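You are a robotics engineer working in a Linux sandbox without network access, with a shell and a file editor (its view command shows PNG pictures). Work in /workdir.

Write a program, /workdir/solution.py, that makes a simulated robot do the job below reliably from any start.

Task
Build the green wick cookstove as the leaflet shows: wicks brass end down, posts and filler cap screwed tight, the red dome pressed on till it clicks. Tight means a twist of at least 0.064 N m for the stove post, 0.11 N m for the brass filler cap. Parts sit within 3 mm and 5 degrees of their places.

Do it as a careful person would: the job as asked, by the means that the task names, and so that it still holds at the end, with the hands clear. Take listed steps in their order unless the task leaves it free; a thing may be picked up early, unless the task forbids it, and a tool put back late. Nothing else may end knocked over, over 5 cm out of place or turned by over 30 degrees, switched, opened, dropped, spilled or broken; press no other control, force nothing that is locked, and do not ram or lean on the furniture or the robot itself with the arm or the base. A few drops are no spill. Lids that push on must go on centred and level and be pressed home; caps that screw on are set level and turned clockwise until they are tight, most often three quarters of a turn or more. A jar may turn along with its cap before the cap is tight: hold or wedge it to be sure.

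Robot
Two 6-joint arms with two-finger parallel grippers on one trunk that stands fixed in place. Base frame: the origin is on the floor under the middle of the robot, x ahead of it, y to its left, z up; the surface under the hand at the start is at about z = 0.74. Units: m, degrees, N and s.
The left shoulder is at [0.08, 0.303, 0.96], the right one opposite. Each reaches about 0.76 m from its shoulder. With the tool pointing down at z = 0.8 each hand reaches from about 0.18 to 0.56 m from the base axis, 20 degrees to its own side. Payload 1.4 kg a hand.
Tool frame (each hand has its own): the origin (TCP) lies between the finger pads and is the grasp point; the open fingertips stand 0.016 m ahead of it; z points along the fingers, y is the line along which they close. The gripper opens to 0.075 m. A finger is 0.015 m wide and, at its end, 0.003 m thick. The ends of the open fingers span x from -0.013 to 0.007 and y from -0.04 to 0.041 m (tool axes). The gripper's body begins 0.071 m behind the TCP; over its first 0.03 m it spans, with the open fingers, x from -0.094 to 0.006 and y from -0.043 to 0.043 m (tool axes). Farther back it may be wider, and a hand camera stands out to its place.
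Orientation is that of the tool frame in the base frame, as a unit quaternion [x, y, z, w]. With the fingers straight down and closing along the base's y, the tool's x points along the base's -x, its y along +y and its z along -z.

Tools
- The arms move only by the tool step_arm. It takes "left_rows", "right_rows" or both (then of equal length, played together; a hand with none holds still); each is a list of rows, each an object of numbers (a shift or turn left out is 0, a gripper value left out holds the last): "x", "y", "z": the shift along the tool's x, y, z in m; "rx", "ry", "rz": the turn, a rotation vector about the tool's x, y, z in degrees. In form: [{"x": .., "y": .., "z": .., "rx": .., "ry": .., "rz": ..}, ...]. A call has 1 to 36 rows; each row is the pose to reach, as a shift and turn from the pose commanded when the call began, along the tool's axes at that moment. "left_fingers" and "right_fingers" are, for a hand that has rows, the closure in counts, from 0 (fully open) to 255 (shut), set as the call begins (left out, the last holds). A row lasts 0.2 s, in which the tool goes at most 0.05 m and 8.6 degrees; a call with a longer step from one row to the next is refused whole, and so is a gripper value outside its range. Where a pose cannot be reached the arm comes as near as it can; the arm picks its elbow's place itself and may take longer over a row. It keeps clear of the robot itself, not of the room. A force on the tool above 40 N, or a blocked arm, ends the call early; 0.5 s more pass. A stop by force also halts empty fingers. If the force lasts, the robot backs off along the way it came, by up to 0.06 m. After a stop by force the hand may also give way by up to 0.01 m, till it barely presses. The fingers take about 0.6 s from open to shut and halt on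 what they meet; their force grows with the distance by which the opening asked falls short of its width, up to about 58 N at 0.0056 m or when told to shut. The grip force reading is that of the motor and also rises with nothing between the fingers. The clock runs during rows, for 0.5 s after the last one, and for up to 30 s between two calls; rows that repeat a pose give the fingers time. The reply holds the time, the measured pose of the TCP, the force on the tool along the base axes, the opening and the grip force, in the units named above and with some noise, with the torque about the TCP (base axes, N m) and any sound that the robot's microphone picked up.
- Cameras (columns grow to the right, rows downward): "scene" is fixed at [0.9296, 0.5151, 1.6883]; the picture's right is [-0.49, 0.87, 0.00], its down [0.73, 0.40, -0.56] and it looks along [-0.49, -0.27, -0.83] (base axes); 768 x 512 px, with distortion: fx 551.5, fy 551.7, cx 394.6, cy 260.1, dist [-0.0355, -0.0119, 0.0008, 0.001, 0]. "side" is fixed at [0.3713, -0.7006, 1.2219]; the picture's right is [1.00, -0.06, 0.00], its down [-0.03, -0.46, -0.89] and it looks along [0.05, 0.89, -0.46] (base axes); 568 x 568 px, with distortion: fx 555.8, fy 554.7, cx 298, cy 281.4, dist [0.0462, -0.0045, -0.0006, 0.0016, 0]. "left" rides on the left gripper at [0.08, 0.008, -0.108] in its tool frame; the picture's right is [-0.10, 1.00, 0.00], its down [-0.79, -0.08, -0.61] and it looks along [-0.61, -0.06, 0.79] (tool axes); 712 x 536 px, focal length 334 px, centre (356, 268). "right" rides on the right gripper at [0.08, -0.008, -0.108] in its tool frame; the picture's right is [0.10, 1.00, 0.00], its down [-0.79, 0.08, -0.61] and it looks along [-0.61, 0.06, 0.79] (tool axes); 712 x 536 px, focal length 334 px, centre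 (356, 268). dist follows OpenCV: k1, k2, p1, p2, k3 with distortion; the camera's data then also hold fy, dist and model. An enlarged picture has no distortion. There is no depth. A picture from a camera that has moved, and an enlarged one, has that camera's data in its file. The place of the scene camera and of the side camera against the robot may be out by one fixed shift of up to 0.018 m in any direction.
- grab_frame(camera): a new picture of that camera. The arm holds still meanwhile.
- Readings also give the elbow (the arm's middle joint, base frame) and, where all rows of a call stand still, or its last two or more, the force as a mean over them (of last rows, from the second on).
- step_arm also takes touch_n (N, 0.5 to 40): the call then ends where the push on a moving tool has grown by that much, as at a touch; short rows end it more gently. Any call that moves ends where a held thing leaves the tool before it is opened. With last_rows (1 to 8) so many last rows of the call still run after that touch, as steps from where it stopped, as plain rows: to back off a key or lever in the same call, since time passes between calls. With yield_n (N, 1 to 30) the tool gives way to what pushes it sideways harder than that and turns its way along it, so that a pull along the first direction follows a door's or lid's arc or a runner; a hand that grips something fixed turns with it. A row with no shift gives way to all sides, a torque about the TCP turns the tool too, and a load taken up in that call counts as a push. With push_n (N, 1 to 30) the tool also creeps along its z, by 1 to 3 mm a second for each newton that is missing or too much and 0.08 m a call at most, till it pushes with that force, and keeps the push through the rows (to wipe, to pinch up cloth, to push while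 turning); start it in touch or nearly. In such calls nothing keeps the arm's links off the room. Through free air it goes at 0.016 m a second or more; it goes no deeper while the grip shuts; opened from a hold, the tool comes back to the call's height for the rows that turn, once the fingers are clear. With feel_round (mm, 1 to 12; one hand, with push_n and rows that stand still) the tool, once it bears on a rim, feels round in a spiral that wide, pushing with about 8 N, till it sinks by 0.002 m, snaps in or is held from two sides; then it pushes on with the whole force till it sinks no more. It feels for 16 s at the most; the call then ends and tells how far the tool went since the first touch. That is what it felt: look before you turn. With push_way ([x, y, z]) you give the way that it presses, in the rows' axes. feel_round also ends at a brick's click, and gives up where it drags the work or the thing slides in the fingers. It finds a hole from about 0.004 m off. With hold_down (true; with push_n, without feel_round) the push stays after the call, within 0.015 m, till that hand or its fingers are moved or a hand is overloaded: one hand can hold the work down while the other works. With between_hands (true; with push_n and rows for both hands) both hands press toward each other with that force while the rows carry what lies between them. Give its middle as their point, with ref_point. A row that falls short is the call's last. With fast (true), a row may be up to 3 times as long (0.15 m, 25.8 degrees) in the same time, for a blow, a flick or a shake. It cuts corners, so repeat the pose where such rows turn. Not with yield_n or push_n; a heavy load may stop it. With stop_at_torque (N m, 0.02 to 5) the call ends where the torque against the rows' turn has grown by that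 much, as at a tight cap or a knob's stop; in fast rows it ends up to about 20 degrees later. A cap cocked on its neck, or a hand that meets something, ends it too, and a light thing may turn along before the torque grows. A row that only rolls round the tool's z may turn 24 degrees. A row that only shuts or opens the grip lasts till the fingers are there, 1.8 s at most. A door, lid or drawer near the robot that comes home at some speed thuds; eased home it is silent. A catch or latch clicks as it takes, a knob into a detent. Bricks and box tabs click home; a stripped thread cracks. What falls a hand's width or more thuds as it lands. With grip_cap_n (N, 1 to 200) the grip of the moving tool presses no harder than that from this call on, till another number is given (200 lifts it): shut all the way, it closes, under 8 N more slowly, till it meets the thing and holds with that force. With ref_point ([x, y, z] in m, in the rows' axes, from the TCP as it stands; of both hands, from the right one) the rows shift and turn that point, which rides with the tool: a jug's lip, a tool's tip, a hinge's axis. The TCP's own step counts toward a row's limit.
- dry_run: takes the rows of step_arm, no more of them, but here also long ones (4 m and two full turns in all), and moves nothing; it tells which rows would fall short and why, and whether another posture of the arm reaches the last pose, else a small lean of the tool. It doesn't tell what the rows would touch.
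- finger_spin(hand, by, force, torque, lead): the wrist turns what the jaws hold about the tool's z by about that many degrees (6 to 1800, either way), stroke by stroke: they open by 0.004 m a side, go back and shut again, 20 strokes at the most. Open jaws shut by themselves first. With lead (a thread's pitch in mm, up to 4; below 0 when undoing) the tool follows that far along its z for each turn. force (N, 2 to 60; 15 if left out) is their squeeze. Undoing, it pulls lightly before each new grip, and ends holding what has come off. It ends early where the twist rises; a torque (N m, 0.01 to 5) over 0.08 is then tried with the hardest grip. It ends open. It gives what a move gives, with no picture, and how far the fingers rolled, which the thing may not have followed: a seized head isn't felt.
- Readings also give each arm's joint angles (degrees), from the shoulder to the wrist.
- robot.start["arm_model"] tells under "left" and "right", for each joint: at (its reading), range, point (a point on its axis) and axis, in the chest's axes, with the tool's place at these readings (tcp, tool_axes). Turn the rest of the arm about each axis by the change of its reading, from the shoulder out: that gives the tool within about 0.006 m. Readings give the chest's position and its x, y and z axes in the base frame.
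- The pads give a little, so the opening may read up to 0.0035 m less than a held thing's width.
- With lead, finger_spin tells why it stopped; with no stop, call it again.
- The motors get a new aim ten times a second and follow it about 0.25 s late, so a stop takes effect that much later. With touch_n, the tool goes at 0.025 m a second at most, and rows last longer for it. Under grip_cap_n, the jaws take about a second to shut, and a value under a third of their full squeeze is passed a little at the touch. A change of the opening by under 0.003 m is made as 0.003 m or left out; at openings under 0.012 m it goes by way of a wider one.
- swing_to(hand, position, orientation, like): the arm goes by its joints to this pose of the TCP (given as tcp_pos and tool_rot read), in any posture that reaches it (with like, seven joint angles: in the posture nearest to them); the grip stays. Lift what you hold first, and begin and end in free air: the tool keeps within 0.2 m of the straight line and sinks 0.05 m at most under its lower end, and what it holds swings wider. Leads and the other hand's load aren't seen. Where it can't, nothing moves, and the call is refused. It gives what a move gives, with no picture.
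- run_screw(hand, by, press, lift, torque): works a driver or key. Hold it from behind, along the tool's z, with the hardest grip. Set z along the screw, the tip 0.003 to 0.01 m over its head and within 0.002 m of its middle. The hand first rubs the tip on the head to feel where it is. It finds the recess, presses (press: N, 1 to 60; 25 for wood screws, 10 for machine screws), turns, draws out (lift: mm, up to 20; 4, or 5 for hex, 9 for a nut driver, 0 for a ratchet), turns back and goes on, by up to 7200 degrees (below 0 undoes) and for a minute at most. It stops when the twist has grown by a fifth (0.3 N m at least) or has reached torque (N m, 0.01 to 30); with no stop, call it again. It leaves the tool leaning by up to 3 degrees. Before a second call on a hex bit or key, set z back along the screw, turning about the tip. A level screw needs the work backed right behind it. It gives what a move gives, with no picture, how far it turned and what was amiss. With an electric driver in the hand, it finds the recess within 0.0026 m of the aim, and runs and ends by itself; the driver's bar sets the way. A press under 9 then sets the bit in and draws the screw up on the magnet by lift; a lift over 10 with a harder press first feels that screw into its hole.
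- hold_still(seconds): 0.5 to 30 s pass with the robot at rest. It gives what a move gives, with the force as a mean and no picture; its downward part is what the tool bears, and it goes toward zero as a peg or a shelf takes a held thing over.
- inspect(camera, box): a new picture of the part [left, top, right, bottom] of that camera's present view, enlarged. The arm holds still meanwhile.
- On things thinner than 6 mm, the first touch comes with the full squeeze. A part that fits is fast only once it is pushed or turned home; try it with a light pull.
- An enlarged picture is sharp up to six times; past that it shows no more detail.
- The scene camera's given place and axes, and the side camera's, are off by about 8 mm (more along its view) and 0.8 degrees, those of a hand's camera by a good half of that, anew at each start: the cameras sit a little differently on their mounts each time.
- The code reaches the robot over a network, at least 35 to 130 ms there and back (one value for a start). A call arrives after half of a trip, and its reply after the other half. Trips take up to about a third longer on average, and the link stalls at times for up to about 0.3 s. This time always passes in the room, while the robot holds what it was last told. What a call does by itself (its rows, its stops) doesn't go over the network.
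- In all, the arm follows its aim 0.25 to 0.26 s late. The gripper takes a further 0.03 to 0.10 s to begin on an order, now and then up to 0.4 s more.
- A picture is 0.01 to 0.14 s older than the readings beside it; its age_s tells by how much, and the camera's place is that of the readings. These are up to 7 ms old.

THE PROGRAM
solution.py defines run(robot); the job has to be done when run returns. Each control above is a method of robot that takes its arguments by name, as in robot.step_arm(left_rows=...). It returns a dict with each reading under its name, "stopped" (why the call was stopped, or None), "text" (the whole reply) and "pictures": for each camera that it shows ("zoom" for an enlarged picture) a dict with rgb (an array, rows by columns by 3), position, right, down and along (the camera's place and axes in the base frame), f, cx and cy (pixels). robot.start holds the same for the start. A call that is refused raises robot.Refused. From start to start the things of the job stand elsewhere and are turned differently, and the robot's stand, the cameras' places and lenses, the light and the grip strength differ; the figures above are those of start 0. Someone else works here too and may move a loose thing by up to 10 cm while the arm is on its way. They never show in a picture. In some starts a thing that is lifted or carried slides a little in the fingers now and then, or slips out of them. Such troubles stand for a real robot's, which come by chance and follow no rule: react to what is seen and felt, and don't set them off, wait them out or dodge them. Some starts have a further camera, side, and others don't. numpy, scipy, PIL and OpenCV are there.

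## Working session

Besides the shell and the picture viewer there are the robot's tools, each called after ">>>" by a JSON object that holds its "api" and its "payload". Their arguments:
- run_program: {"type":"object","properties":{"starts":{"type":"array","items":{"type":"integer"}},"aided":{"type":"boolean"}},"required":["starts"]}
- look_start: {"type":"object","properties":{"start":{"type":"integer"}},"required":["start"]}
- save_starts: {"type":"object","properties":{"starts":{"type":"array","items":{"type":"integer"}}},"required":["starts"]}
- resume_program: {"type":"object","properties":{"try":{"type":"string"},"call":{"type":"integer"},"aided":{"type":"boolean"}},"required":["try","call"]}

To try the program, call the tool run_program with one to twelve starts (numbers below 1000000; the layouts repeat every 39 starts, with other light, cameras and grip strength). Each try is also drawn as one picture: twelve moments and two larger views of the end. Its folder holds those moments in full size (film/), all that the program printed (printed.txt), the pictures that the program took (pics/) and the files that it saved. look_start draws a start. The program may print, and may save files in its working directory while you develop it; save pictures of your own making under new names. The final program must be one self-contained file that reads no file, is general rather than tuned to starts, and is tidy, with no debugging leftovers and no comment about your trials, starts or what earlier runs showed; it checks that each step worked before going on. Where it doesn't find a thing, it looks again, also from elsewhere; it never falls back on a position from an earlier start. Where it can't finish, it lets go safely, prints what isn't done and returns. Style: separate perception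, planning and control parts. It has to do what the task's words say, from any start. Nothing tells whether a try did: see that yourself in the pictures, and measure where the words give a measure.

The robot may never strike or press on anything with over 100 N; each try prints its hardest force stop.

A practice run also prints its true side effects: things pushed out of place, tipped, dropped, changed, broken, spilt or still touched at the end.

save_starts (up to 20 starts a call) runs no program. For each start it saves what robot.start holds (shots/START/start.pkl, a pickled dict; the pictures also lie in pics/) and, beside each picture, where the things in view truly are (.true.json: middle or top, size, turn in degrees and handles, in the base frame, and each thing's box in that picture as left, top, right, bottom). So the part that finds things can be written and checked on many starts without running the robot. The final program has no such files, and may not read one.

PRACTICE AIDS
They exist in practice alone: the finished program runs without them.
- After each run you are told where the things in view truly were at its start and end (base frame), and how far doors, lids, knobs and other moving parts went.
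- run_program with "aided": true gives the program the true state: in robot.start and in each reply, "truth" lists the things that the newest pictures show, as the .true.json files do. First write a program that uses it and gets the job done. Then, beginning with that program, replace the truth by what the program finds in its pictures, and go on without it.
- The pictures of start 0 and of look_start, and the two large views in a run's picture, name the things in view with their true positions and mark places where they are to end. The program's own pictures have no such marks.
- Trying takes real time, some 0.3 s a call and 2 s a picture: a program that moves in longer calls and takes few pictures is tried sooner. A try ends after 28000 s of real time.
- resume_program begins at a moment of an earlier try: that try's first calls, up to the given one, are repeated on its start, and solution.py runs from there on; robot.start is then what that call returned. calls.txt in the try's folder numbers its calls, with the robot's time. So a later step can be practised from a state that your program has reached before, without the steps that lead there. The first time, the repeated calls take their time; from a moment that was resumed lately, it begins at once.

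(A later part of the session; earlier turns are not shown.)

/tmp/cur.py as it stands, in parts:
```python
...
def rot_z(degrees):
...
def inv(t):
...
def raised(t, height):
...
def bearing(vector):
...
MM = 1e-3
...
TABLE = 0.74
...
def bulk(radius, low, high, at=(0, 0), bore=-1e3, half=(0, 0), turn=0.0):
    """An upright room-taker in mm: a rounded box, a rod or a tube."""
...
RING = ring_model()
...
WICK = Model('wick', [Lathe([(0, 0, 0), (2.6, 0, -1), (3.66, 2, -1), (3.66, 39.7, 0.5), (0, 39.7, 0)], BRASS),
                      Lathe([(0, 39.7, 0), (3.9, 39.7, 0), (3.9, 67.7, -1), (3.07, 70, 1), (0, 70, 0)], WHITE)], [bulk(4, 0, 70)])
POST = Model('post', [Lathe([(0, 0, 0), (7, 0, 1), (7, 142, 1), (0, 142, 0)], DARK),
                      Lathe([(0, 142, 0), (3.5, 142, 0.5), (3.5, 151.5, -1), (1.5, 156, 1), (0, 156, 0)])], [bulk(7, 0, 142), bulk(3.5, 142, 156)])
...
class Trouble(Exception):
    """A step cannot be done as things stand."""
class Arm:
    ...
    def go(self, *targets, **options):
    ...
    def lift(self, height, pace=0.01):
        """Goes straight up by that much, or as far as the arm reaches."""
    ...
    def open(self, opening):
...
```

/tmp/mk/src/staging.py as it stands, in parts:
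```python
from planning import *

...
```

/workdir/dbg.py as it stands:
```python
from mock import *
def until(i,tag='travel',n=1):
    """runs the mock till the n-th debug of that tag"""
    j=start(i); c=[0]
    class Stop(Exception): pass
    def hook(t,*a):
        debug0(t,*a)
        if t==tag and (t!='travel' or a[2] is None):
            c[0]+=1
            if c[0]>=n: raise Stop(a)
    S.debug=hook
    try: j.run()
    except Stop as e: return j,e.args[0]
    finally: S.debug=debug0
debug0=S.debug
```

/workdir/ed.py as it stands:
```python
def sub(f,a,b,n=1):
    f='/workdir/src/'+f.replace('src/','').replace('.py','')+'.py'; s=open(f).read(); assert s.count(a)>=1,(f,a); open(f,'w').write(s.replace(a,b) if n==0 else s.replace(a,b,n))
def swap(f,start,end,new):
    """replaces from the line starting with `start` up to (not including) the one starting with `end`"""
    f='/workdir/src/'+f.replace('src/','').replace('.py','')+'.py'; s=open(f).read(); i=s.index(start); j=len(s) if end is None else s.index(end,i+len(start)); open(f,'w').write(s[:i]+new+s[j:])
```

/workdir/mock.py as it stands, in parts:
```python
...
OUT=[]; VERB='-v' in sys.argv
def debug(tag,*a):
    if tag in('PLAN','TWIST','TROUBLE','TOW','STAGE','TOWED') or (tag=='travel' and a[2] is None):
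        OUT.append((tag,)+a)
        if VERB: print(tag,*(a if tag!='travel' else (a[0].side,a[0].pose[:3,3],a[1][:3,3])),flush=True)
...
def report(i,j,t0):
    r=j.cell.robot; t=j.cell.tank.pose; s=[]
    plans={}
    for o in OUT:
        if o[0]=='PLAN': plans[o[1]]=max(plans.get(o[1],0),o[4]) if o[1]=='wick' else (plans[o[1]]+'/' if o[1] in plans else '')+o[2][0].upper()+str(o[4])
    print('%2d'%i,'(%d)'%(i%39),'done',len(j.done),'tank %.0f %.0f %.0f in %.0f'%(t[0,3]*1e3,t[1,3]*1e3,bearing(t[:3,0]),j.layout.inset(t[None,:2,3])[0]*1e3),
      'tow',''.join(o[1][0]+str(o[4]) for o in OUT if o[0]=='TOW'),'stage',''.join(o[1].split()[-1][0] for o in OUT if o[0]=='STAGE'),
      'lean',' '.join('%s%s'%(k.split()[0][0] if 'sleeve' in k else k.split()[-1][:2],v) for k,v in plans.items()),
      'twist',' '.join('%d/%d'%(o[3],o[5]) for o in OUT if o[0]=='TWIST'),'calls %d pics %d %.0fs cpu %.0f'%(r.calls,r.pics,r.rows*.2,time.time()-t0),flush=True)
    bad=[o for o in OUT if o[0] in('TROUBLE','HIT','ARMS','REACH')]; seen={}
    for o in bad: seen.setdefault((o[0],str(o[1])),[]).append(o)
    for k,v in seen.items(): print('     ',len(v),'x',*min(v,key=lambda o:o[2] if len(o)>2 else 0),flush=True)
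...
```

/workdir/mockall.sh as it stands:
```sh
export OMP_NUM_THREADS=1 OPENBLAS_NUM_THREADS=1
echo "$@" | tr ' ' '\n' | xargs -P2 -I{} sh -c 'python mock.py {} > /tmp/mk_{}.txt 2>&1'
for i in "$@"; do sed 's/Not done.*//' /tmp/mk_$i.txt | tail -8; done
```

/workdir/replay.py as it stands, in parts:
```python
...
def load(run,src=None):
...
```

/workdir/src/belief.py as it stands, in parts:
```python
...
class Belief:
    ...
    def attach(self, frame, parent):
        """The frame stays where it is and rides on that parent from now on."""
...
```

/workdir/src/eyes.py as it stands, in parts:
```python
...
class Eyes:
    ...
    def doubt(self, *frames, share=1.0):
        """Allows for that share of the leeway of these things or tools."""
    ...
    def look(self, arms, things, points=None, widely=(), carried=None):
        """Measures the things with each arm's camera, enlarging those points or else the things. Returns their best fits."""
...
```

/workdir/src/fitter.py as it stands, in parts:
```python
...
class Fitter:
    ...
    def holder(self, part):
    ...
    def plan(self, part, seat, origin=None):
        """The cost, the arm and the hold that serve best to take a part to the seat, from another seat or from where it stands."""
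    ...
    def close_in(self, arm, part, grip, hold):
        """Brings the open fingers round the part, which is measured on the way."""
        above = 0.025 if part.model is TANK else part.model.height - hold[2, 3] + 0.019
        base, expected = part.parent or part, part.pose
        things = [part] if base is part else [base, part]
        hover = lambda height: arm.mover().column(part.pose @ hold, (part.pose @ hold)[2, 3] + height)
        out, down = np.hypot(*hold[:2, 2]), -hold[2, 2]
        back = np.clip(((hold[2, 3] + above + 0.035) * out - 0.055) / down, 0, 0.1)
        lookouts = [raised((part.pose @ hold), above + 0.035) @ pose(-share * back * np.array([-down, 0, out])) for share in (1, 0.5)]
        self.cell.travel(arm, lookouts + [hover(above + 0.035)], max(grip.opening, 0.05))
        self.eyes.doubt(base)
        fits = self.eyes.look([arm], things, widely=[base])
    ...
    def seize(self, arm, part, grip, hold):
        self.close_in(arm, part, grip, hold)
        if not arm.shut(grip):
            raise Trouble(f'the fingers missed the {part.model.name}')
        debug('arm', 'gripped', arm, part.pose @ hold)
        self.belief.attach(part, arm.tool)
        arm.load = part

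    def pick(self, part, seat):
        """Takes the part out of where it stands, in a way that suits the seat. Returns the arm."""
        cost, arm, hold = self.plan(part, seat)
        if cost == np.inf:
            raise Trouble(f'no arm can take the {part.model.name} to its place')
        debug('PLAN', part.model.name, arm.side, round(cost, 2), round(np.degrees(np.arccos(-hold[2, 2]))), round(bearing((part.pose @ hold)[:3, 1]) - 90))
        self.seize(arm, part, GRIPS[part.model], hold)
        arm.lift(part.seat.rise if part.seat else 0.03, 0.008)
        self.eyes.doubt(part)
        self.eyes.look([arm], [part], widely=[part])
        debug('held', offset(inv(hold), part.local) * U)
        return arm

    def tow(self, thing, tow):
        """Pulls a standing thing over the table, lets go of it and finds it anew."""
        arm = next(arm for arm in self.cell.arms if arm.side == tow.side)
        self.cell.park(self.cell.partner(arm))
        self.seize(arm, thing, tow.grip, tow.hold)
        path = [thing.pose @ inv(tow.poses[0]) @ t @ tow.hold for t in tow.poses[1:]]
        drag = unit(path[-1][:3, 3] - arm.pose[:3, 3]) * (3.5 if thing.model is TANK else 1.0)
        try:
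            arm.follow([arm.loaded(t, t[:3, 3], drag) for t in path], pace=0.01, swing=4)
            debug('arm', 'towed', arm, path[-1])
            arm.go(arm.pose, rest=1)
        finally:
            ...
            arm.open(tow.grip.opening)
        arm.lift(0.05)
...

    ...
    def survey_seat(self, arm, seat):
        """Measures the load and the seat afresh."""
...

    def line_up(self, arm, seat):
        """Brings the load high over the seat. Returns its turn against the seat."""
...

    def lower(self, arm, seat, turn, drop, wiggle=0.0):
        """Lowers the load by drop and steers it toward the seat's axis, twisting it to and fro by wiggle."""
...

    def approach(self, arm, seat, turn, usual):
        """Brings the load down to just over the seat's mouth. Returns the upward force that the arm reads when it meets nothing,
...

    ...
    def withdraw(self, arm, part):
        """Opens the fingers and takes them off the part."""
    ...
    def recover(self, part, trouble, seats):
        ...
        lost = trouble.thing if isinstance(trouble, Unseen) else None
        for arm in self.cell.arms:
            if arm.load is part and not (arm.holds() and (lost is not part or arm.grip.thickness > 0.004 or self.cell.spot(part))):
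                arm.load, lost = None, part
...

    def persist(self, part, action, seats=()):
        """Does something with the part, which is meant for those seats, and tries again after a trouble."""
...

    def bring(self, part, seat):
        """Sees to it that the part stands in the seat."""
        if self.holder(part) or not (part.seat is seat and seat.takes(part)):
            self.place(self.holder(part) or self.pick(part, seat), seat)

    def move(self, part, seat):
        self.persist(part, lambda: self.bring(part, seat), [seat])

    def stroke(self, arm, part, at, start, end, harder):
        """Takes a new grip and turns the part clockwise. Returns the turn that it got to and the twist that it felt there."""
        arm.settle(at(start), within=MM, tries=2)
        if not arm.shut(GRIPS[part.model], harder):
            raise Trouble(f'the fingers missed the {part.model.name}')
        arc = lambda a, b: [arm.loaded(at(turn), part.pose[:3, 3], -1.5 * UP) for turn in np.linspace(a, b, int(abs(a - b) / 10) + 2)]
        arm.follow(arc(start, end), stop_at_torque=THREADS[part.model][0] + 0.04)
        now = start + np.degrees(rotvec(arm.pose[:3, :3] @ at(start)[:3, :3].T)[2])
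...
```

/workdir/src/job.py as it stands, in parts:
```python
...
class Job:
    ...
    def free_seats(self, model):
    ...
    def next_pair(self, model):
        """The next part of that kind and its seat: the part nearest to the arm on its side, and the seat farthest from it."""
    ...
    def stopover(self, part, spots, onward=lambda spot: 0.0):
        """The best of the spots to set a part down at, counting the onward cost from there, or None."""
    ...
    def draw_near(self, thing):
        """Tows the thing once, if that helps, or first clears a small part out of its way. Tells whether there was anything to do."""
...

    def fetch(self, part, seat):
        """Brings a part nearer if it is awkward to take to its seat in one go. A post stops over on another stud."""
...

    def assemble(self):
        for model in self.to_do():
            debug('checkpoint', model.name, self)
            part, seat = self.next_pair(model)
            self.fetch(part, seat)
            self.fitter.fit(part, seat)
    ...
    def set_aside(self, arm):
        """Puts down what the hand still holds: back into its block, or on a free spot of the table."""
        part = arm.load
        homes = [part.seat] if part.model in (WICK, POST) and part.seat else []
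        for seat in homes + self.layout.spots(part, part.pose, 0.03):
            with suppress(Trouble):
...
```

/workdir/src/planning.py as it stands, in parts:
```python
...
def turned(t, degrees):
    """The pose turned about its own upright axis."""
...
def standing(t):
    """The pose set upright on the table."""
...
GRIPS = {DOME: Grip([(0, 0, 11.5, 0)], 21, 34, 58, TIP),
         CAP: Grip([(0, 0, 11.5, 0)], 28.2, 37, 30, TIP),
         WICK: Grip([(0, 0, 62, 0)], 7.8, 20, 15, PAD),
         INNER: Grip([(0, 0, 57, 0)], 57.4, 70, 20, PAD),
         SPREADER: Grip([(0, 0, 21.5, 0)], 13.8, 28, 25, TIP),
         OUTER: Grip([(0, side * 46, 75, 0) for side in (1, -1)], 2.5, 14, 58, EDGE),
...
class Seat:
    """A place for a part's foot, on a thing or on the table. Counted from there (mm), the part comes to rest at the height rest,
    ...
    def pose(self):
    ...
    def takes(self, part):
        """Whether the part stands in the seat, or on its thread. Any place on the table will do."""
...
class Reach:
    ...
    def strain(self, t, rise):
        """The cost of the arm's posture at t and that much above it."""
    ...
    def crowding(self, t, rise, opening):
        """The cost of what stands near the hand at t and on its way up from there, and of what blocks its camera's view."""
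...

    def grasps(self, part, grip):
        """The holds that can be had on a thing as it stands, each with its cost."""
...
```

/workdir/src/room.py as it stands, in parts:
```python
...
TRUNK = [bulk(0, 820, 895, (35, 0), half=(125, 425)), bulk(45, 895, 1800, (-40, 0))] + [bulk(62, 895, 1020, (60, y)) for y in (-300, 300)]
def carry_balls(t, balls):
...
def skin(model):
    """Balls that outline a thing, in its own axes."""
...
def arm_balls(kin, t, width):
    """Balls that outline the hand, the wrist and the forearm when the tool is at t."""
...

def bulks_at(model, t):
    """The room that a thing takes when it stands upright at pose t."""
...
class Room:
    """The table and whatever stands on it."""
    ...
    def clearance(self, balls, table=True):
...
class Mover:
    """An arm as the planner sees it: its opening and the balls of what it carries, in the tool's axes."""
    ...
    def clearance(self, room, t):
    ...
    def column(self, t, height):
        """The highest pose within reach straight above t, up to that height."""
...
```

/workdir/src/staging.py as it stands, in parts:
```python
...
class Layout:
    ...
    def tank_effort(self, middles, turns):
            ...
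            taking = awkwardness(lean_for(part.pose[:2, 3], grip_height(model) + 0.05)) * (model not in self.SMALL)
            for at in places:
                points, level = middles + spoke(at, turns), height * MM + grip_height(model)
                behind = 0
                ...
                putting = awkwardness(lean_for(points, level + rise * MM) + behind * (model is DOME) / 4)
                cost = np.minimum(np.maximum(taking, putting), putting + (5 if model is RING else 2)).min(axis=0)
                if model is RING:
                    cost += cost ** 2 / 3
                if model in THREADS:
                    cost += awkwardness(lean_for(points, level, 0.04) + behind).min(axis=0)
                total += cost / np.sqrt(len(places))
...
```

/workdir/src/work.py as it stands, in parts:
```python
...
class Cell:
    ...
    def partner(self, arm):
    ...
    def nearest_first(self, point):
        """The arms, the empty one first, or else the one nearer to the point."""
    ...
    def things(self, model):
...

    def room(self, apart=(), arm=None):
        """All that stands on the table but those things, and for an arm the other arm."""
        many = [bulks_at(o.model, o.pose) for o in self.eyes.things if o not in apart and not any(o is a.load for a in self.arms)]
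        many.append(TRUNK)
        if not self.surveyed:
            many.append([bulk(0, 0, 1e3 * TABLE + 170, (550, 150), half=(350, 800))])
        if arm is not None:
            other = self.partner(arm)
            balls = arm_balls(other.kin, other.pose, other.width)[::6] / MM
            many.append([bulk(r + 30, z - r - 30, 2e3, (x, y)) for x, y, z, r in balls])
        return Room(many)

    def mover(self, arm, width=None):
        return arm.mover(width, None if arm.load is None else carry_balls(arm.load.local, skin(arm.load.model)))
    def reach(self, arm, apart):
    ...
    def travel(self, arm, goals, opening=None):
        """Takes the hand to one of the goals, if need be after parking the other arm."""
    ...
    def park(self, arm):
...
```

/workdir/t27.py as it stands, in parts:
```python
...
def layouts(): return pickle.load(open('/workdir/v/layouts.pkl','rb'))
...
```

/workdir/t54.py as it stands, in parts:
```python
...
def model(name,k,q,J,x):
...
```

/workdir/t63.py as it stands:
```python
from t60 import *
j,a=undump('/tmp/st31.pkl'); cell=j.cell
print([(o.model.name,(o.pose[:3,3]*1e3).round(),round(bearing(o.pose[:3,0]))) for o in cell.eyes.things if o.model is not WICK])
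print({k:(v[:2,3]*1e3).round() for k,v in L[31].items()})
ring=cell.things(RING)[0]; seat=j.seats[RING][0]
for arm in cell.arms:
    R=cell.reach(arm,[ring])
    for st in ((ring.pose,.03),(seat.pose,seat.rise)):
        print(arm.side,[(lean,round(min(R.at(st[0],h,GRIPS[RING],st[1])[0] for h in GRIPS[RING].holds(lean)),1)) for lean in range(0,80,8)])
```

View /workdir/shots/31/pics/000_scene.png

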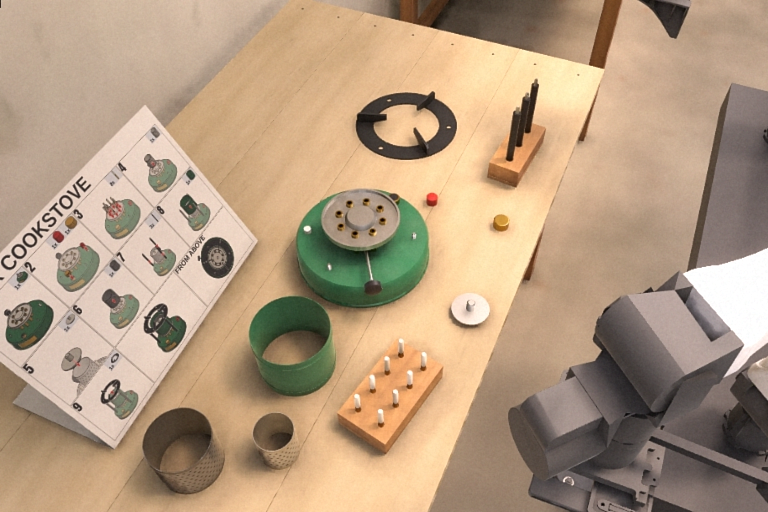

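```bash
cd /workdir && python - <<'E'
import pickle,numpy as np
L=pickle.load(open('v/layouts.pkl','rb'))
for i in range(39):
    l=L[i]; print(i,'tank',(l['tank'][:2,3]*1e3).round(),'ring',(l['pot ring'][:2,3]*1e3).round(),'pb',(l['post block'][:2,3]*1e3).round(),'wb',(l['wick block'][:2,3]*1e3).round(),'minx',round(min(v[0,3] for v in l.values())*1e3))
E
```

```text
0 tank [509. 112.] ring [ 633. -182.] pb [ 320. -147.] wb [345. 375.] minx 310
1 tank [482. -35.] ring [ 595. -308.] pb [ 352. -259.] wb [334. 228.] minx 296
2 tank [595.  74.] ring [ 670. -257.] pb [ 414. -146.] wb [438. 318.] minx 406
3 tank [547. 158.] ring [ 583. -172.] pb [ 386. -173.] wb [435. 373.] minx 378
4 tank [535.  50.] ring [ 643. -263.] pb [ 412. -272.] wb [407. 298.] minx 371
5 tank [505.  45.] ring [ 573. -266.] pb [ 311. -216.] wb [340. 298.] minx 310
6 tank [583. 152.] ring [ 582. -182.] pb [366. -39.] wb [396. 394.] minx 354
7 tank [613. 109.] ring [ 705. -193.] pb [ 447. -168.] wb [471. 328.] minx 400
8 tank [643. 150.] ring [ 658. -131.] pb [ 465. -126.] wb [502. 366.] minx 458
9 tank [596.   5.] ring [ 662. -286.] pb [ 447. -329.] wb [466. 236.] minx 406
10 tank [531. 157.] ring [ 665. -150.] pb [ 325. -180.] wb [366. 380.] minx 318
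11 tank [517.  40.] ring [ 558. -279.] pb [ 321. -266.] wb [393. 293.] minx 300
12 tank [561.  82.] ring [ 668. -223.] pb [ 387. -145.] wb [458. 312.] minx 380
13 tank [597. 148.] ring [ 690. -206.] pb [ 418. -185.] wb [510. 376.] minx 413
14 tank [653. 199.] ring [ 680. -126.] pb [458. -91.] wb [525. 426.] minx 458
15 tank [532. 123.] ring [ 586. -201.] pb [ 320. -147.] wb [326. 382.] minx 320
16 tank [664.  87.] ring [ 696. -186.] pb [ 486. -215.] wb [516. 356.] minx 448
17 tank [522.  83.] ring [ 554. -270.] pb [ 319. -151.] wb [356. 340.] minx 300
18 tank [572.  93.] ring [ 580. -200.] pb [ 389. -136.] wb [390. 320.] minx 372
19 tank [563.  14.] ring [ 658. -232.] pb [ 370. -234.] wb [425. 272.] minx 370
20 tank [547.  13.] ring [ 631. -300.] pb [ 319. -225.] wb [412. 266.] minx 308
21 tank [635. 100.] ring [ 773. -151.] pb [ 463. -147.] wb [536. 342.] minx 463
22 tank [630. 106.] ring [ 705. -157.] pb [ 461. -243.] wb [445. 334.] minx 424
23 tank [556.   6.] ring [ 611. -286.] pb [ 381. -236.] wb [417. 287.] minx 332
24 tank [557.  28.] ring [ 585. -251.] pb [ 390. -264.] wb [406. 281.] minx 378
25 tank [585. 100.] ring [ 678. -210.] pb [ 423. -190.] wb [449. 316.] minx 411
26 tank [542. 201.] ring [648. -96.] pb [ 397. -114.] wb [471. 420.] minx 352
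27 tank [535. 200.] ring [ 679. -114.] pb [403. -53.] wb [467. 414.] minx 334
28 tank [485. 150.] ring [ 624. -166.] pb [ 339. -154.] wb [357. 381.] minx 317
29 tank [554. 163.] ring [ 617. -157.] pb [ 359. -154.] wb [424. 380.] minx 358
30 tank [475.  59.] ring [ 601. -217.] pb [ 324. -173.] wb [329. 300.] minx 290
31 tank [679. 152.] ring [ 745. -197.] pb [ 506. -185.] wb [521. 387.] minx 467
32 tank [512. 108.] ring [ 607. -198.] pb [ 319. -169.] wb [378. 394.] minx 314
33 tank [481.  52.] ring [ 682. -213.] pb [ 351. -261.] wb [372. 287.] minx 299
34 tank [587. 207.] ring [749. -63.] pb [411. -80.] wb [457. 453.] minx 411
35 tank [603.   7.] ring [ 679. -295.] pb [ 426. -246.] wb [446. 251.] minx 421
36 tank [480.   0.] ring [ 533. -245.] pb [ 334. -284.] wb [375. 227.] minx 305
37 tank [509. 107.] ring [ 542. -200.] pb [314. -97.] wb [400. 391.] minx 313
38 tank [575.  96.] ring [ 655. -183.] pb [ 447. -134.] wb [420. 355.] minx 366
```

```bash
cd /workdir && python - <<'E'
from ed import *
sub('staging','''            for at in places:
                points, level''','''            if model is RING:
                taking = 9.0 * (taking > taking.min())
            for at in places:
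                points, level''')
sub('staging','putting + (5 if model is RING else 2)','putting + (9 if model is RING else 2)')
E
time sh mockall.sh 31 26 21 34 14 16 8 7 22 27
```

```text
Stopped because no arm can take the pot ring to its place. 
31 (31) done 17 tank 504 26 -57 in 68 tow t43 stage sdcsp lean spL16/L24 doR36/R44 caR24/R24 wi28 iL36 oL68/L32 poR24/L32/R24/R20 shL36 twist 29/120 49/120 14/120 19/120 calls 768 pics 269 1111s cpu 63
      5 x TROUBLE no arm can take the pot ring to its place
26 (26) done 18 tank 420 96 -109 in 99 tow t19p23 stage sdc lean spL16/L16 doR16/R20 caL16/L16 wi20 iL16 oL36 poL28/L24/R16 shL32 riR40 twist 29/120 14/120 14/120 14/120 calls 710 pics 260 1029s cpu 49
21 (21) done 18 tank 500 54 -72 in 73 tow t27p43 stage scsps lean spL24/L24 caR16/R20 doR36 wi24 iL20 oL48/L28 poR20/L32/R28/R20 shL48/L32 riR32 twist 29/120 49/120 14/120 14/120 calls 799 pics 280 1138s cpu 65
Stopped because no arm can take the pot ring to its place. 
34 (34) done 17 tank 478 114 -109 in 102 tow t19p51p19 stage s lean doR32 caL28 wi20 iL20 spL16 oL64/L20 poL28/L28/L16 shL28 twist 29/120 14/120 29/90 14/120 calls 698 pics 237 1001s cpu 51
      5 x TROUBLE no arm can take the pot ring to its place
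14 (14) done 18 tank 506 114 -166 in 82 tow t23t23t23p27 stage dcs lean doL16/L24 caL20/L24 wi24 iL20 spL20 oL52/L24 poL36/R32/L24 shL44 riR36 twist 29/120 24/120 34/120 14/120 calls 762 pics 264 1117s cpu 58
16 (16) done 18 tank 511 32 -70 in 73 tow t27p31 stage sdcp lean spL16/L24 doR16/R28 caL20/L24 wi28 iL24 oL44 poR20/L36/R28/R20 shL36 riR28 twist 29/120 49/110 14/120 14/120 calls 776 pics 271 1106s cpu 63
 8 (8) done 18 tank 498 82 -124 in 71 tow t27p23 stage sdcss lean spL16/L20 doL16/L20 caL20/L20 wi24 iL24 oL48/L24 poL44/L36/R20 shL52/L32 riR44 twist 29/120 14/120 49/90 14/120 calls 789 pics 281 1132s cpu 61
 7 (7) done 18 tank 465 38 -64 in 94 tow t27p35 stage sdc lean spL16/L20 doR20/R28 caR16/R20 wi24 iL20 oL24 poR44/R20/R20 shL28 riR20 twist 29/120 29/120 14/120 14/120 calls 719 pics 260 1042s cpu 44
22 (22) done 18 tank 459 37 -67 in 79 tow t27p27 stage scs lean spL16/L20 caR16/R20 doR24 wi20 iL20 oL72/L24 poR40/R24/R16 shL28 riR20 twist 29/120 29/120 14/120 14/120 calls 724 pics 260 1051s cpu 52
27 (27) done 18 tank 429 152 -68 in 104 tow t23 stage sc lean spL16/L16 caR20/R20 doR36 wi20 iL16 oL28 poL24/L16/L16 shL36 riR36 twist 29/120 14/120 14/120 14/120 calls 667 pics 249 966s cpu 45
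real	4m39.309s
user	9m6.059s
sys	0m3.668s
```

```bash
cd /workdir && export OMP_NUM_THREADS=1; (python t60.py 34 TROUBLE & python t60.py 31 TROUBLE; wait); sed -i "s#^j,a=undump.*#j,a=undump('/tmp/st%s.pkl'%sys.argv[1]); cell=j.cell#; /L\[31\]/d" t63.py; sed -i 's/round(min(\(.*\)),1))/float(round(min(\1),1)))/; s/range(0,80,8)/range(12,72,4)/' t63.py; python t63.py 31; python t63.py 34
```

```text
[('tank', array([504.,  26., 740.]), -57), ('heat shield', array([504.,  26., 835.]), 113), ('pot ring', array([ 745., -197.,  740.]), 108), ('wick block', array([521., 387., 740.]), -101), ('post block', array([ 506., -185.,  740.]), -95), ('post', array([508., -62., 795.]), -87), ('post', array([426.,  66., 795.]), -67), ('post', array([578.,  73., 795.]), -57), ('outer sleeve', array([504.,  26., 835.]), 33), ('inner sleeve', array([504.,  26., 835.]), -47), ('flame spreader', array([504.,  26., 892.]), -27), ('red dome', array([586., -17., 795.]), 23), ('filler cap', array([426., -24., 796.]), 3)]
left [(12, inf), (16, inf), (20, inf), (24, inf), (28, inf), (32, inf), (36, inf), (40, inf), (44, inf), (48, inf), (52, inf), (56, inf), (60, inf), (64, inf), (68, inf)]
left [(12, inf), (16, inf), (20, inf), (24, inf), (28, inf), (32, 2.6), (36, 2.2), (40, 0.1), (44, 0.1), (48, 0.4), (52, 2.9), (56, 3.1), (60, 3.4), (64, 3.6), (68, 3.9)]
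right [(12, inf), (16, inf), (20, inf), (24, inf), (28, inf), (32, inf), (36, inf), (40, inf), (44, inf), (48, inf), (52, inf), (56, inf), (60, inf), (64, inf), (68, inf)]
right [(12, inf), (16, inf), (20, inf), (24, 0.2), (28, 0.1), (32, 0.1), (36, 0.1), (40, 0.1), (44, 0.1), (48, 0.1), (52, 0.1), (56, 0.1), (60, 0.1), (64, 0.1), (68, 0.1)]
[('tank', array([478., 114., 740.]), -109), ('heat shield', array([478., 114., 835.]), -129), ('pot ring', array([ 596., -101.,  740.]), 39), ('wick block', array([457., 453., 740.]), -110), ('post block', array([411., -80., 740.]), -93), ('post', array([412.,  57., 795.]), -89), ('post', array([561.,  86., 795.]), -49), ('post', array([461., 201., 795.]), -39), ('outer sleeve', array([478., 114., 835.]), -9), ('inner sleeve', array([478., 114., 835.]), -69), ('flame spreader', array([478., 114., 892.]), -169), ('red dome', array([496.,  24., 795.]), -9), ('filler cap', array([391., 144., 796.]), -9)]
left [(12, inf), (16, inf), (20, inf), (24, inf), (28, inf), (32, inf), (36, inf), (40, inf), (44, inf), (48, inf), (52, inf), (56, inf), (60, inf), (64, inf), (68, inf)]
left [(12, 0.1), (16, 0.1), (20, 0.1), (24, 0.1), (28, 0.1), (32, 0.1), (36, 0.1), (40, 0.1), (44, 0.1), (48, 0.1), (52, 0.1), (56, 0.1), (60, 0.1), (64, 0.1), (68, 0.1)]
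right [(12, 0.3), (16, 0.2), (20, 0.2), (24, 0.2), (28, 0.2), (32, 0.2), (36, 0.2), (40, 1.5), (44, 1.4), (48, 1.5), (52, 1.8), (56, inf), (60, inf), (64, inf), (68, inf)]
right [(12, inf), (16, inf), (20, inf), (24, inf), (28, inf), (32, inf), (36, inf), (40, inf), (44, inf), (48, inf), (52, inf), (56, inf), (60, 3.6), (64, 3.5), (68, 3.6)]
```

```bash
cd /workdir && cut -c1-150 runs/030_start12/dev.txt; echo; cut -c1-200 runs/030_start6/dev.txt; python rep.py 031 032 | cut -c1-400; tail -5 runs/030_start6/printed.txt
```

```text
shield up w3.4 None [] (array([29.25, 56.06, 23.27]), 2)
shield back w3.4 None [] (array([42.49, 56.66, 28.17]), 0)
shield off w49.8 None [] (array([124.36,  54.21, 116.83]), 0)
outer up w2.7 None [] (array([22.01, 40.12, 24.55]), 4)
outer back w2.7 None [] (array([29.84, 37.37, 29.41]), 4)
outer off w49.8 None [] (array([ 96.66,  34.56, 128.98]), 0)
shield up w3.0 None [] (array([ 37.87, -59.57,  33.9 ]), 3)
shield back w3.0 None [] (array([ 58.01, -57.35,  45.09]), 5)
shield off w50.5 None [] (array([114.04, -60.39, 127.25]), 0)
outer up w2.7 None [] (array([ 32.54, -47.58,  32.61]), 2)
outer back w2.7 None [] (array([ 51.81, -45.98,  42.98]), 4)
outer off w49.8 None [] (array([ 94.94, -49.21, 137.62]), 0)

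shield up w0.0 stopped in row 7 (left hand): the held thing left the tool; the commanded pose is now the measured one ['heard: thud', 'stopped in row 7 (left hand): the held thing left the tool; the c
shield back w0.0 None [] (array([ 80.97, -63.4 , 152.6 ]), 0)
shield off w50.1 None [] (array([ 82.66, -88.11, 149.41]), 0)
outer up w1.6 None [] (array([18.65, 46.39, 31.93]), 1)
outer back w1.6 None [] (array([17.94, 45.93, 32.14]), 1)
outer off w49.7 None [] (array([ 83.6 ,  44.81, 136.85]), 0)
shield up w1.2 None [] (array([ 19.05, -60.62,  38.16]), 1)
shield back w1.2 None [] (array([ 19.18, -59.79,  38.84]), 1)
shield off w50.4 None [] (array([ 93.76, -58.71, 145.03]), 0)
outer up w2.3 None [] (array([17.28, 47.19, 28.46]), 1)
outer back w2.3 None [] (array([16.18, 45.55, 28.15]), 1)
outer off w49.7 None [] (array([ 90.11,  46.72, 138.22]), 0)
== runs/031_start12 
 [31 STAGE flame spreader [ 0.47 -0.28]] |31 flame spreader R 0.1 16 50 ?spr:.04 [33 TROUBLE the flame spreader is not where it should be] [37 FOUND AGAIN flame spreader [395.55 102.57] [369.86  18.79]] |37 flame spreader R 0.15 20 50 -> 0.1 -0.4 0.4
 [69 TOW tank left [ 76. -44.] 19 [(([0.55, 0.09]), -96), (([0.43, 0.05]), -129)]] [85 FOUND AGAIN tank [438.68  49.56] [438.59  44.31]] [85 TOWED [-4.23  6.97  0.    0.    0.    1.72] [0.44 0.05] -127] [85 STAGE red dome [ 0.37 -0.3 ]] |85 red dome R 2.64 0 -40 -> 0.9 -0.5 0.5
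 |114 red dome R 1.4 28 0 ?tan:.46 ?tan:.41 ?tan:.22 -> 0.0 -0.1 0.2
 |156 filler cap L 0.56 20 -10 -> 0.1 0.4 0.2
 |190 wick L 0.3 20 -5 -> 0.5 -0.1 0.1 |219 wick L 0.31 20 -4 -> 0.3 -0.1 0.4 |249 wick L 0.48 16 6 -> 0.5 0.0 0.1
== runs/031_start6 
 [30 STAGE flame spreader [ 0.49 -0.03]] |30 flame spreader L 0.21 20 -10 ?spr:.02 [33 TROUBLE the flame spreader is not where it should be] [37 FOUND AGAIN flame spreader [408.98 163.79] [359.48 232.8 ]] |37 flame spreader L 0.21 20 -20 -> 0.5 -0.1 0.4
 [67 STAGE red dome [0.49 0.33]] |67 red dome L 0.39 16 -10 -> 0.9 -0.1 0.3
 [97 STAGE filler cap [0.53 0.49]] |97 filler cap L 0.4 16 -30 -> 0.1 0.5 0.4
 [126 TOW tank left [80. 46.] 19 [(([0.59, 0.15]), 94), (([0.44, 0.15]), 146)]] [145 FOUND AGAIN tank [439.74 148.6 ] [439.2  148.61]] [145 TOWED [-1.96  2.96  0.    0.    0.   -1.51] [0.44 0.15] 145] |145 red dome L 0.56 20 0 -> 0.2 -0.2 0.3
 |180 filler cap L 1.1 12 20 -> 0.0 0.2 1.1
 |212 wick L 0.27 16 8 -> 0.1 -0.0 0.2 |245 wick L 0.34 16 8 -> 0.5 -0.1 0.3 |275 wick L 0.44 16 8 -> 0.2 -0.0 0.3
== runs/032_start12 line 1606, in <genexpr>
    offers = sorted(((likeness, t, view) for view in views for likeness, t in propose(view, MARKS[model], low, high)
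                                                                                            ~~~~~^^^^^^^
KeyError: <<run_path>.Model object at 0x7fb0101096d0>
 |31 inner sleeve L 0.46 28 30 -> 0.8 -0.3 0.6
 |68 outer sleeve L 1.3 32 30 -> 0.6 -0.5 0.3
 |106 post L 3.01 44 -42 ?pos:.04 ?pos:.16 ?pos:.04 ?pos:.19 -> 0.0 0.0 0.0 UNSEEN
 [156 TROUBLE the post is not where it should be]
== runs/032_start6 
 |30 inner sleeve L 0.58 28 40 -> 1.2 0.0 0.4
 |66 outer sleeve L 1.51 36 30 -> 1.0 -0.3 0.4
 |98 post L 1.4 36 -59 [138 HOP post] -> 0.3 -0.4 0.1
 |169 heat shield L 2.32 40 0 -> 1.6 -0.8 0.6
```

```bash
cd /workdir && grep -h "PLAN\|gripped\|held" runs/032_start12/dev.txt runs/031_start12/dev.txt | cut -c1-120 | head -24; grep -h "drop" runs/032_start12/dev.txt | sed -n '8,60p' | cut -c1-140; ls runs/030_start12 runs/030_start12/film | head -40
```

```text
[31 39 99] PLAN inner sleeve left 0.46 28 30
[39 39 128] gripped w56.6 F [-0.4 -0.5 -0.6] T [ 0.04 -0.02 -0.02] [ 0.17  0.64 -0.1   0.26 -0.19  0.37]  
[41 40 133] held [-1.19 -1.26  1.04 -0.21  0.09 -0.38]
[68 43 187] PLAN outer sleeve left 1.3 32 30
[80 44 204] gripped w2.3 F [ 0.1 -1.3  1.5] T [-0.03  0.08  0.03] [ 1.14  0.69  0.96  0.29 -0.28  0.  ]  
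[82 44 208] held [ 7.6   3.52  0.9  -0.68 -1.13  4.94]
[106 53 253] PLAN post left 3.01 44 -42
[116 53 275] gripped w12.2 F [0.  0.7 1.1] T [ 0.04  0.04 -0.01] [ 0.42 -0.24  0.22 -0.28 -0.06 -0.04]  
[118 54 280] held [ 1.2   3.52 -0.41  1.12 -0.52  0.03]
[31 41 107] PLAN flame spreader right 0.1 16 50
[37 42 142] PLAN flame spreader right 0.15 20 50
[49 43 158] gripped w12.9 F [-0.9 -1.4  1.2] T [ 0.   -0.01  0.  ] [ 0.8   0.89  1.87  0.1  -0.19 -0.1 ]  
[51 43 162] held [-0.01  0.08 -0.01  0.04  0.04  0.09]
[79 48 213] gripped w4.9 F [-0.3  0.6  1. ] T [ 0.05 -0.02 -0.01] [ 0.46  0.22  0.17 -0.08  0.17  0.14]  
[85 61 241] PLAN red dome right 2.64 0 -40
[93 61 263] gripped w19.8 F [1.6 0.6 2.3] T [0.   0.02 0.01] [-0.35  0.27 -1.37  0.2   0.08 -0.18]  
[95 61 266] held [ 0.18 -0.2   1.1  -0.27 -0.22  0.19]
[114 63 294] PLAN red dome right 1.4 28 0
[124 63 306] gripped w19.8 F [0.6 0.1 0.2] T [-0.03  0.03 -0.02] [-0.24 -0.34 -0.32 -0.11 -0.07  0.07]  
[126 63 309] held [-0.18  0.08  0.14  0.02 -0.01 -0.1 ]
[156 69 377] PLAN filler cap left 0.56 20 -10
[168 70 394] gripped w27.0 F [-2.   1.3  1. ] T [-0.05 -0.1  -0.03] [ 2.06 -2.69 -0.   -0.64 -0.37  0.  ]  
[170 70 397] held [-1.06 -0.06  0.78 -0.26 -0.74 -0.04]
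[190 73 437] PLAN wick left 0.3 20 -5
[57 42 169] drop 2.4 miss [-0.27  0.14 25.34  0.15  0.06] F [ 0.6 -1.  -0.2] w56.6  
[58 42 171] drop 16.0 miss [-0.82 -0.43  7.51  0.21 -0.01] F [ 2.3 -1.5  0.6] w56.6  
[59 42 174] drop 8.5 miss [-0.17  0.16 -0.54 -0.14  0.19] F [ 2.6 -0.1  1. ] w56.6  
[60 42 175] drop 1.5 miss [ 0.73 -0.9   0.31 -0.33  0.27] F [-1.5  0.9 -0.5] w56.6  
[61 42 176] drop 1.5 miss [ 0.57 -0.46 -1.73 -0.15  0.19] F [-2.3 -0.5 -1. ] w56.6  
[62 42 177] drop 1.5 miss [ 0.47 -0.79 -1.73 -0.15  0.19] F [-1.8  0.8 -0.5] w56.6  
[63 42 178] drop 1.5 miss [ 0.94  0.01 -1.91 -0.02  0.24] F [-0.7  1.5  1.9] w56.6  
[64 42 180] drop 1.5 miss [ 0.73 -0.26 -2.28  0.07  0.19] F [-0.4  1.   7.7] w56.6  
[87 45 220] drop 7.1 miss [-3.02  1.65 82.1   0.75 -0.13] F [2.8 0.  0.4] w2.3  
[88 45 222] drop 31.1 miss [-1.53  0.78 50.55  0.49  0.02] F [ 3.1 -1.7  0.3] w2.3  
[89 45 223] drop 8.6 miss [-0.15  0.69 41.74  0.1   0.16] F [ 3.5 -0.9 -0.8] w2.3  
[90 45 224] drop 4.7 miss [ 0.75  1.03 38.67 -0.09  0.23] F [ 1.9 -0.7 -1.2] w2.3  
[93 46 229] drop 2.4 miss [ 0.62 -0.75 34.79  0.15  0.1 ] F [ 2.3 -0.6  0. ] w2.3  
[94 46 230] drop 2.4 miss [ 0.73  0.35 33.07  0.18  0.17] F [ 1.3 -1.2 -1.1] w2.3  
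[95 46 231] drop 2.4 miss [ 0.27  0.51 30.98  0.27  0.14] F [ 2.2 -0.7 -0.3] w2.3  
[96 46 232] drop 2.4 miss [-0.35 -0.3  28.04  0.25  0.06] F [ 2.8 -0.8 -0.1] w2.3  
[97 46 233] drop 2.4 miss [-0.32  0.18 24.5   0.37  0.1 ] F [ 2.2 -1.1 -0.8] w2.3  
[98 46 235] drop 16.0 miss [ 0.88  0.76  9.38 -0.19  0.23] F [ 1.7 -1.7 -0.8] w2.3  
[99 46 237] drop 10.4 miss [ 1.36  0.22 -0.28 -0.37  0.35] F [ 1.3 -0.4 -0.6] w2.3  
[100 46 238] drop 1.5 miss [ 1.21 -0.52  0.83 -0.18  0.28] F [-3.1  0.6 -2.2] w2.3  
[101 46 239] drop 1.8 miss [ 0.61 -0.01 -0.65  0.01  0.22] F [-0.7  0.4 -0.5] w2.3  
[102 46 241] drop 1.5 miss [ 0.6   0.3  -1.55  0.01  0.22] F [0.8 0.4 3.5] w2.3  
[124 55 300] drop 19.5 miss [-6.08  4.36 27.93  0.73 -0.13] F [ 3.3 -1.1 -0.8] w12.2  
[125 55 301] drop 4.2 miss [-2.43  1.06 23.18  0.44 -0.01] F [ 2.9 -0.6 -0.9] w12.2  
[126 55 302] drop 4.5 miss [-2.81  1.07 18.22  0.59 -0.07] F [ 3.3 -1.6 -1.1] w12.2  
[130 56 310] drop 2.4 miss [-0.87 -1.04 16.5   0.61  0.08] F [ 2.9 -1.6 -1.1] w12.2  
[131 56 311] drop 2.4 miss [ 0.26 -1.38 14.84  0.11  0.29] F [ 4.1 -1.1 -0.7] w12.2  
[132 56 313] drop 2.4 miss [ 0.23 -0.72 11.8   0.22  0.32] F [ 4.7 -0.8  0.4] w12.2  
[133 56 314] drop 2.4 miss [ 0.27 -0.53  9.14  0.21  0.32] F [ 3.3 -1.7 -0.5] w12.2  
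[134 56 316] drop 7.5 miss [ 2.3  -0.92  6.89 -0.26  0.52] F [ 0.  -1.5  4. ] w12.2  
[138 57 327] drop 0.0 miss [ 4.74 -0.97  8.57 -0.54  0.18] F [ 3.8 -1.4  3.2] w12.2  
[139 57 330] drop 0.4 miss [ 1.4  -2.73  7.96  0.05  0.63] F [ 1.9 -0.4  3.7] w12.2  
[140 57 333] drop 0.0 miss [ 0.48 -0.75  7.63  0.07  0.4 ] F [-2.   1.3 -1.5] w12.2  
[141 57 336] drop 6.0 miss [ 0.55 -0.59  6.63  0.02  0.27] F [-0.2  0.2  3.7] w12.2  
[145 58 347] drop 0.0 miss [ 3.39 -0.81  6.49 -0.24  0.36] F [-0.8  1.4  1.8] w12.2  
[146 58 351] drop 0.4 miss [ 4.46 -0.9   6.71 -0.49  0.47] F [-1.8  0.4 -0.1] w12.2  
[147 58 353] drop 5.1 miss [ 4.25 -1.15  5.83 -0.59  0.22] F [ 1.6 -0.8  7.5] w12.2  
runs/030_start12:
calls.txt
dev.txt
film
film.png
log.pkl
pics
printed.txt
solution.py

runs/030_start12/film:
00_0s.png
01_7s.png
02_14s.png
03_14s.png
04_21s.png
05_28s.png
06_35s.png
07_42s.png
08_49s.png
09_49s.png
10_56s.png
11_60s.png
```

```bash
cd /workdir && cp bak/src_0810/staging.py src/staging.py && python - <<'E'
from ed import *
sub('planning','''    def grasps(self, part, grip):''','''    def meeting(self, other, part, seat):
        """Where this arm best passes the part that it holds to the other arm, which is to bring it to the seat: the part's pose
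        there and the other arm's hold, or None."""
        grip, options = GRIPS[part.model], []
        holds = [(cost + lean / 40, turned(np.eye(4), turn) @ hold) for lean in (20, 28, 36, 48) for hold in grip.holds(lean)
                 for cost in [other.at(seat.pose, hold, grip, seat.rise)[0]] if cost < np.inf for turn in grip.turns]
        for x, y, z, turn in itertools.product((0.36, 0.42, 0.48), (-0.12, -0.04, 0.04), (0.12, 0.19, 0.26), range(0, 360, 20)):
            place = pose([x, y, TABLE + z], rot_z(turn))
            cost = self.strain(place @ inv(part.local), 0.05) + 3 * z - 3 * x
            if cost < 1 and self.room.clearance(carry_balls(place, skin(part.model))) > 0.025:
                options += [(cost + more + other.strain(place @ hold, 0.07), place, hold) for more, hold in holds]
        for cost, place, hold in sorted(options, key=lambda option: option[0]):
            mine, its = place @ inv(part.local), place @ hold
            if cost < np.inf and self.crowding(mine, 0.05, grip.opening) + other.crowding(its, 0.07, 0.05) < 0.3:
                beside = Room([arm_bulks(self.kin, mine, grip.opening)])
                if min(Mover(other.tool, 0.05).clearance(beside, raised(its, height)) for height in (0, 0.07)) > 0.005:
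                    return place, hold
        return None

    def grasps(self, part, grip):''')
sub('room','''def bulks_at(model, t):''','''def arm_bulks(kin, t, width):
    """The room that is left to an arm: some way round it, and all above it."""
    return np.array([bulk(r + 30, z - r - 30, 2e3, (x, y)) for x, y, z, r in arm_balls(kin, t, width)[::6] / MM])


def bulks_at(model, t):''')
swap('work','    def room(self','    def mover(self','''    def room(self, apart=(), arm=None):
        """All but those things. For an arm, also the other arm, and not what it holds itself."""
        many = [TRUNK] + [bulks_at(o.model, o.pose) for o in self.eyes.things if o not in apart and not (arm and o is arm.load)]
        if not self.surveyed:
            many.append([bulk(0, 0, 1e3 * TABLE + 170, (550, 150), half=(350, 800))])
        if arm is not None:
            other = self.partner(arm)
            many.append(arm_bulks(other.kin, other.pose, other.width))
        return Room(many)

''')
sub('fitter','base, expected = part.parent or part, part.pose','base, expected = part.parent if isinstance(part.parent, Thing) else part, part.pose')
sub('fitter','''        cost, arm, hold = self.plan(part, seat)
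        if cost == np.inf:
''','''        cost, arm, hold = self.plan(part, seat)
        if cost == np.inf and part.model is RING:
            cost, arm, hold = self.plan(part, Seat(None, part.pose))
        if cost == np.inf:
''')
sub('fitter','''    def tow(self, thing, tow):''','''    def hand_over(self, giver, seat):
        """Passes the load to the other hand, in a hold that suits the seat. Returns that arm."""
        part, taker = giver.load, self.cell.partner(giver)
        meeting = self.cell.reach(giver, [part]).meeting(self.cell.reach(taker, [part]), part, seat)
        if meeting is None:
            raise Trouble(f'the {part.model.name} cannot be passed to the other hand')
        debug('HANDOVER', meeting[0][:3, 3], round(bearing(meeting[0][:3, 0])), round(np.degrees(np.arccos(-meeting[1][2, 2]))))
        self.cell.park(taker)
        self.cell.travel(giver, [meeting[0] @ inv(part.local)])
        self.seize(taker, part, GRIPS[part.model], meeting[1])
        self.withdraw(giver, part)
        self.cell.park(giver)
        self.eyes.doubt(part)
        self.eyes.look([taker], [part], widely=[part])
        return taker

    def tow(self, thing, tow):''')
swap('fitter','    def line_up(self','    def approach(self' if False else '    def lower(self','''    def delivery(self, arm, seat):
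        """The tool's best pose for having its load in the seat, or None."""
        part = arm.load
        cost, t = self.cell.reach(arm, [part]).at(seat.pose, inv(part.local), GRIPS[part.model], seat.rise)
        return t if cost < np.inf else None

    def line_up(self, arm, seat):
        """Brings the load high over the seat. Returns its turn against the seat."""
        t = self.delivery(arm, seat)
        if t is None:
            raise Trouble(f'the {arm.load.model.name} cannot be put down as it is held')
        turn = seat.turn(t @ arm.load.local)
        self.cell.travel(arm, [arm.mover().column(t, t[2, 3] + max(seat.rise, 0.06) + 0.001)])
        self.survey_seat(arm, seat)
        return turn

''')
swap('fitter','    def bring(self','    def move(self','''    def bring(self, part, seat):
        """Sees to it that the part stands in the seat. If the hold on it turns out not to serve, the part is taken anew."""
        arm = self.holder(part)
        if arm is None and part.seat is seat and seat.takes(part):
            return
        arm = arm or self.pick(part, seat)
        if self.delivery(arm, seat) is None:
            if part.model is RING:
                arm = self.hand_over(arm, seat)
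            else:
                self.place(arm, part.seat)
                arm = self.pick(part, seat)
        self.place(arm, seat)

''')
sub('fitter','''        self.seize(arm, part, GRIPS[part.model], hold)
        arm.lift(part.seat.rise if part.seat else 0.03, 0.008)''','''        self.seize(arm, part, GRIPS[part.model], hold)
        arm.lift(part.seat.rise, 0.008)''')
sub('fitter','''        self.belief.attach(part, arm.tool)
''','''        part.seat = part.seat or Seat(None, standing(part.pose))
        self.belief.attach(part, arm.tool)
''')
sub('fitter','''        for arm in self.cell.arms:
            if arm.load is part and not''','''        for arm in self.cell.nearest_first(part.pose[:3, 3]):
            if arm.load is part and not''')
swap('job','    def fetch(self','    def assemble(self','''    def tow_ring(self):
        """Tows the pot ring nearer while it is awkward to take and there is a way to do so."""
        ring = self.cell.things(RING)[0]
        for _ in range(3):
            if self.fitter.plan(ring, self.seats[RING][0])[0] < self.AWKWARD or not self.fitter.persist(ring, lambda: self.draw_near(ring)):
                break

    def fetch(self, part, seat):
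        """Brings a part nearer if it is awkward to take to its seat in one go. A post stops over on another stud."""
        direct = self.fitter.plan(part, seat)[0]
        if direct > self.AWKWARD and part.model is not WICK:
            onward = lambda spot: self.fitter.plan(part, seat, spot)[0]
            spots = self.free_seats(POST) if part.model is POST else self.layout.spots(part, seat.pose, seat.rise)
            spot = self.stopover(part, spots, onward)
            if spot is not None and onward(spot) < direct - 1.5:
                debug('STAGE', part.model.name, spot.pose[:2, 3])
                self.fitter.move(part, spot)

''')
sub('job','''            part, seat = self.next_pair(model)
''','''            if model in (POST, RING):
                self.tow_ring()
            part, seat = self.next_pair(model)
''')
sub('job','''        homes = [part.seat] if part.model in (WICK, POST) and part.seat else []
        for seat in homes + self.layout.spots(part, part.pose, 0.03):''','''        for seat in [part.seat] + self.layout.spots(part, part.pose, 0.03):''')
sub('job','back into its block, or on a free spot of the table','where it was taken from, or on a free spot of the table')
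s=open('mock.py').read()
s=s.replace("'TOWED')","'TOWED','HANDOVER')").replace("'stage',","'HANDOVER'*any(o[0]=='HANDOVER' for o in OUT),'stage',")
open('mock.py','w').write(s)
E
time sh mockall.sh 31 34 21 26
```

```text
Stopped because the pot ring cannot be passed to the other hand. 
31 (31) done 17 tank 524 159 -1 in 87 tow t31t27p43p43p43  stage sdspp lean spL16/L20 doR36/L24 caR32 wi24 iL36 oL68/L24 poR32/L16/R32/L32/R32 shL36 riR48 twist 14/70 14/120 34/70 14/120 calls 887 pics 292 1226s cpu 113
      5 x TROUBLE the pot ring cannot be passed to the other hand
34 (34) done 18 tank 482 229 -101 in 106 tow t19p51p27p23  stage ss lean spL20/L20 doR40 caL28 wi20 iL20 oL64/L20 poL28/L24/L16 shL28 riL32 twist 29/120 14/120 19/120 14/120 calls 728 pics 254 1070s cpu 63
      5 x HIT right -16.3 [ 0.496 -0.072  0.77 ]
Stopped because the tank is not where it should be. 
21 (21) done 17 tank 518 138 -107 in 92 tow t23p51p27p19p19  stage sspsr lean spL24/L24 doR32 caL24 wi24 iL20 oL48/L32 poR28/L16/L40/R28 shL48/L32 riR32/L48 twist 29/120 14/120 34/55 14/120 calls 902 pics 307 1262s cpu 72
      5 x TROUBLE the tank is not where it should be
26 (26) done 18 tank 431 124 -114 in 110 tow t19p23  stage sdc lean spL16/L16 doR16/R24 caL20/L20 wi20 iL16 oL36 poL28/L24/R20 shL32 riL28 twist 29/120 14/120 14/120 14/120 calls 723 pics 260 1044s cpu 55
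real	2m49.154s
user	5m0.715s
sys	0m1.637s
```

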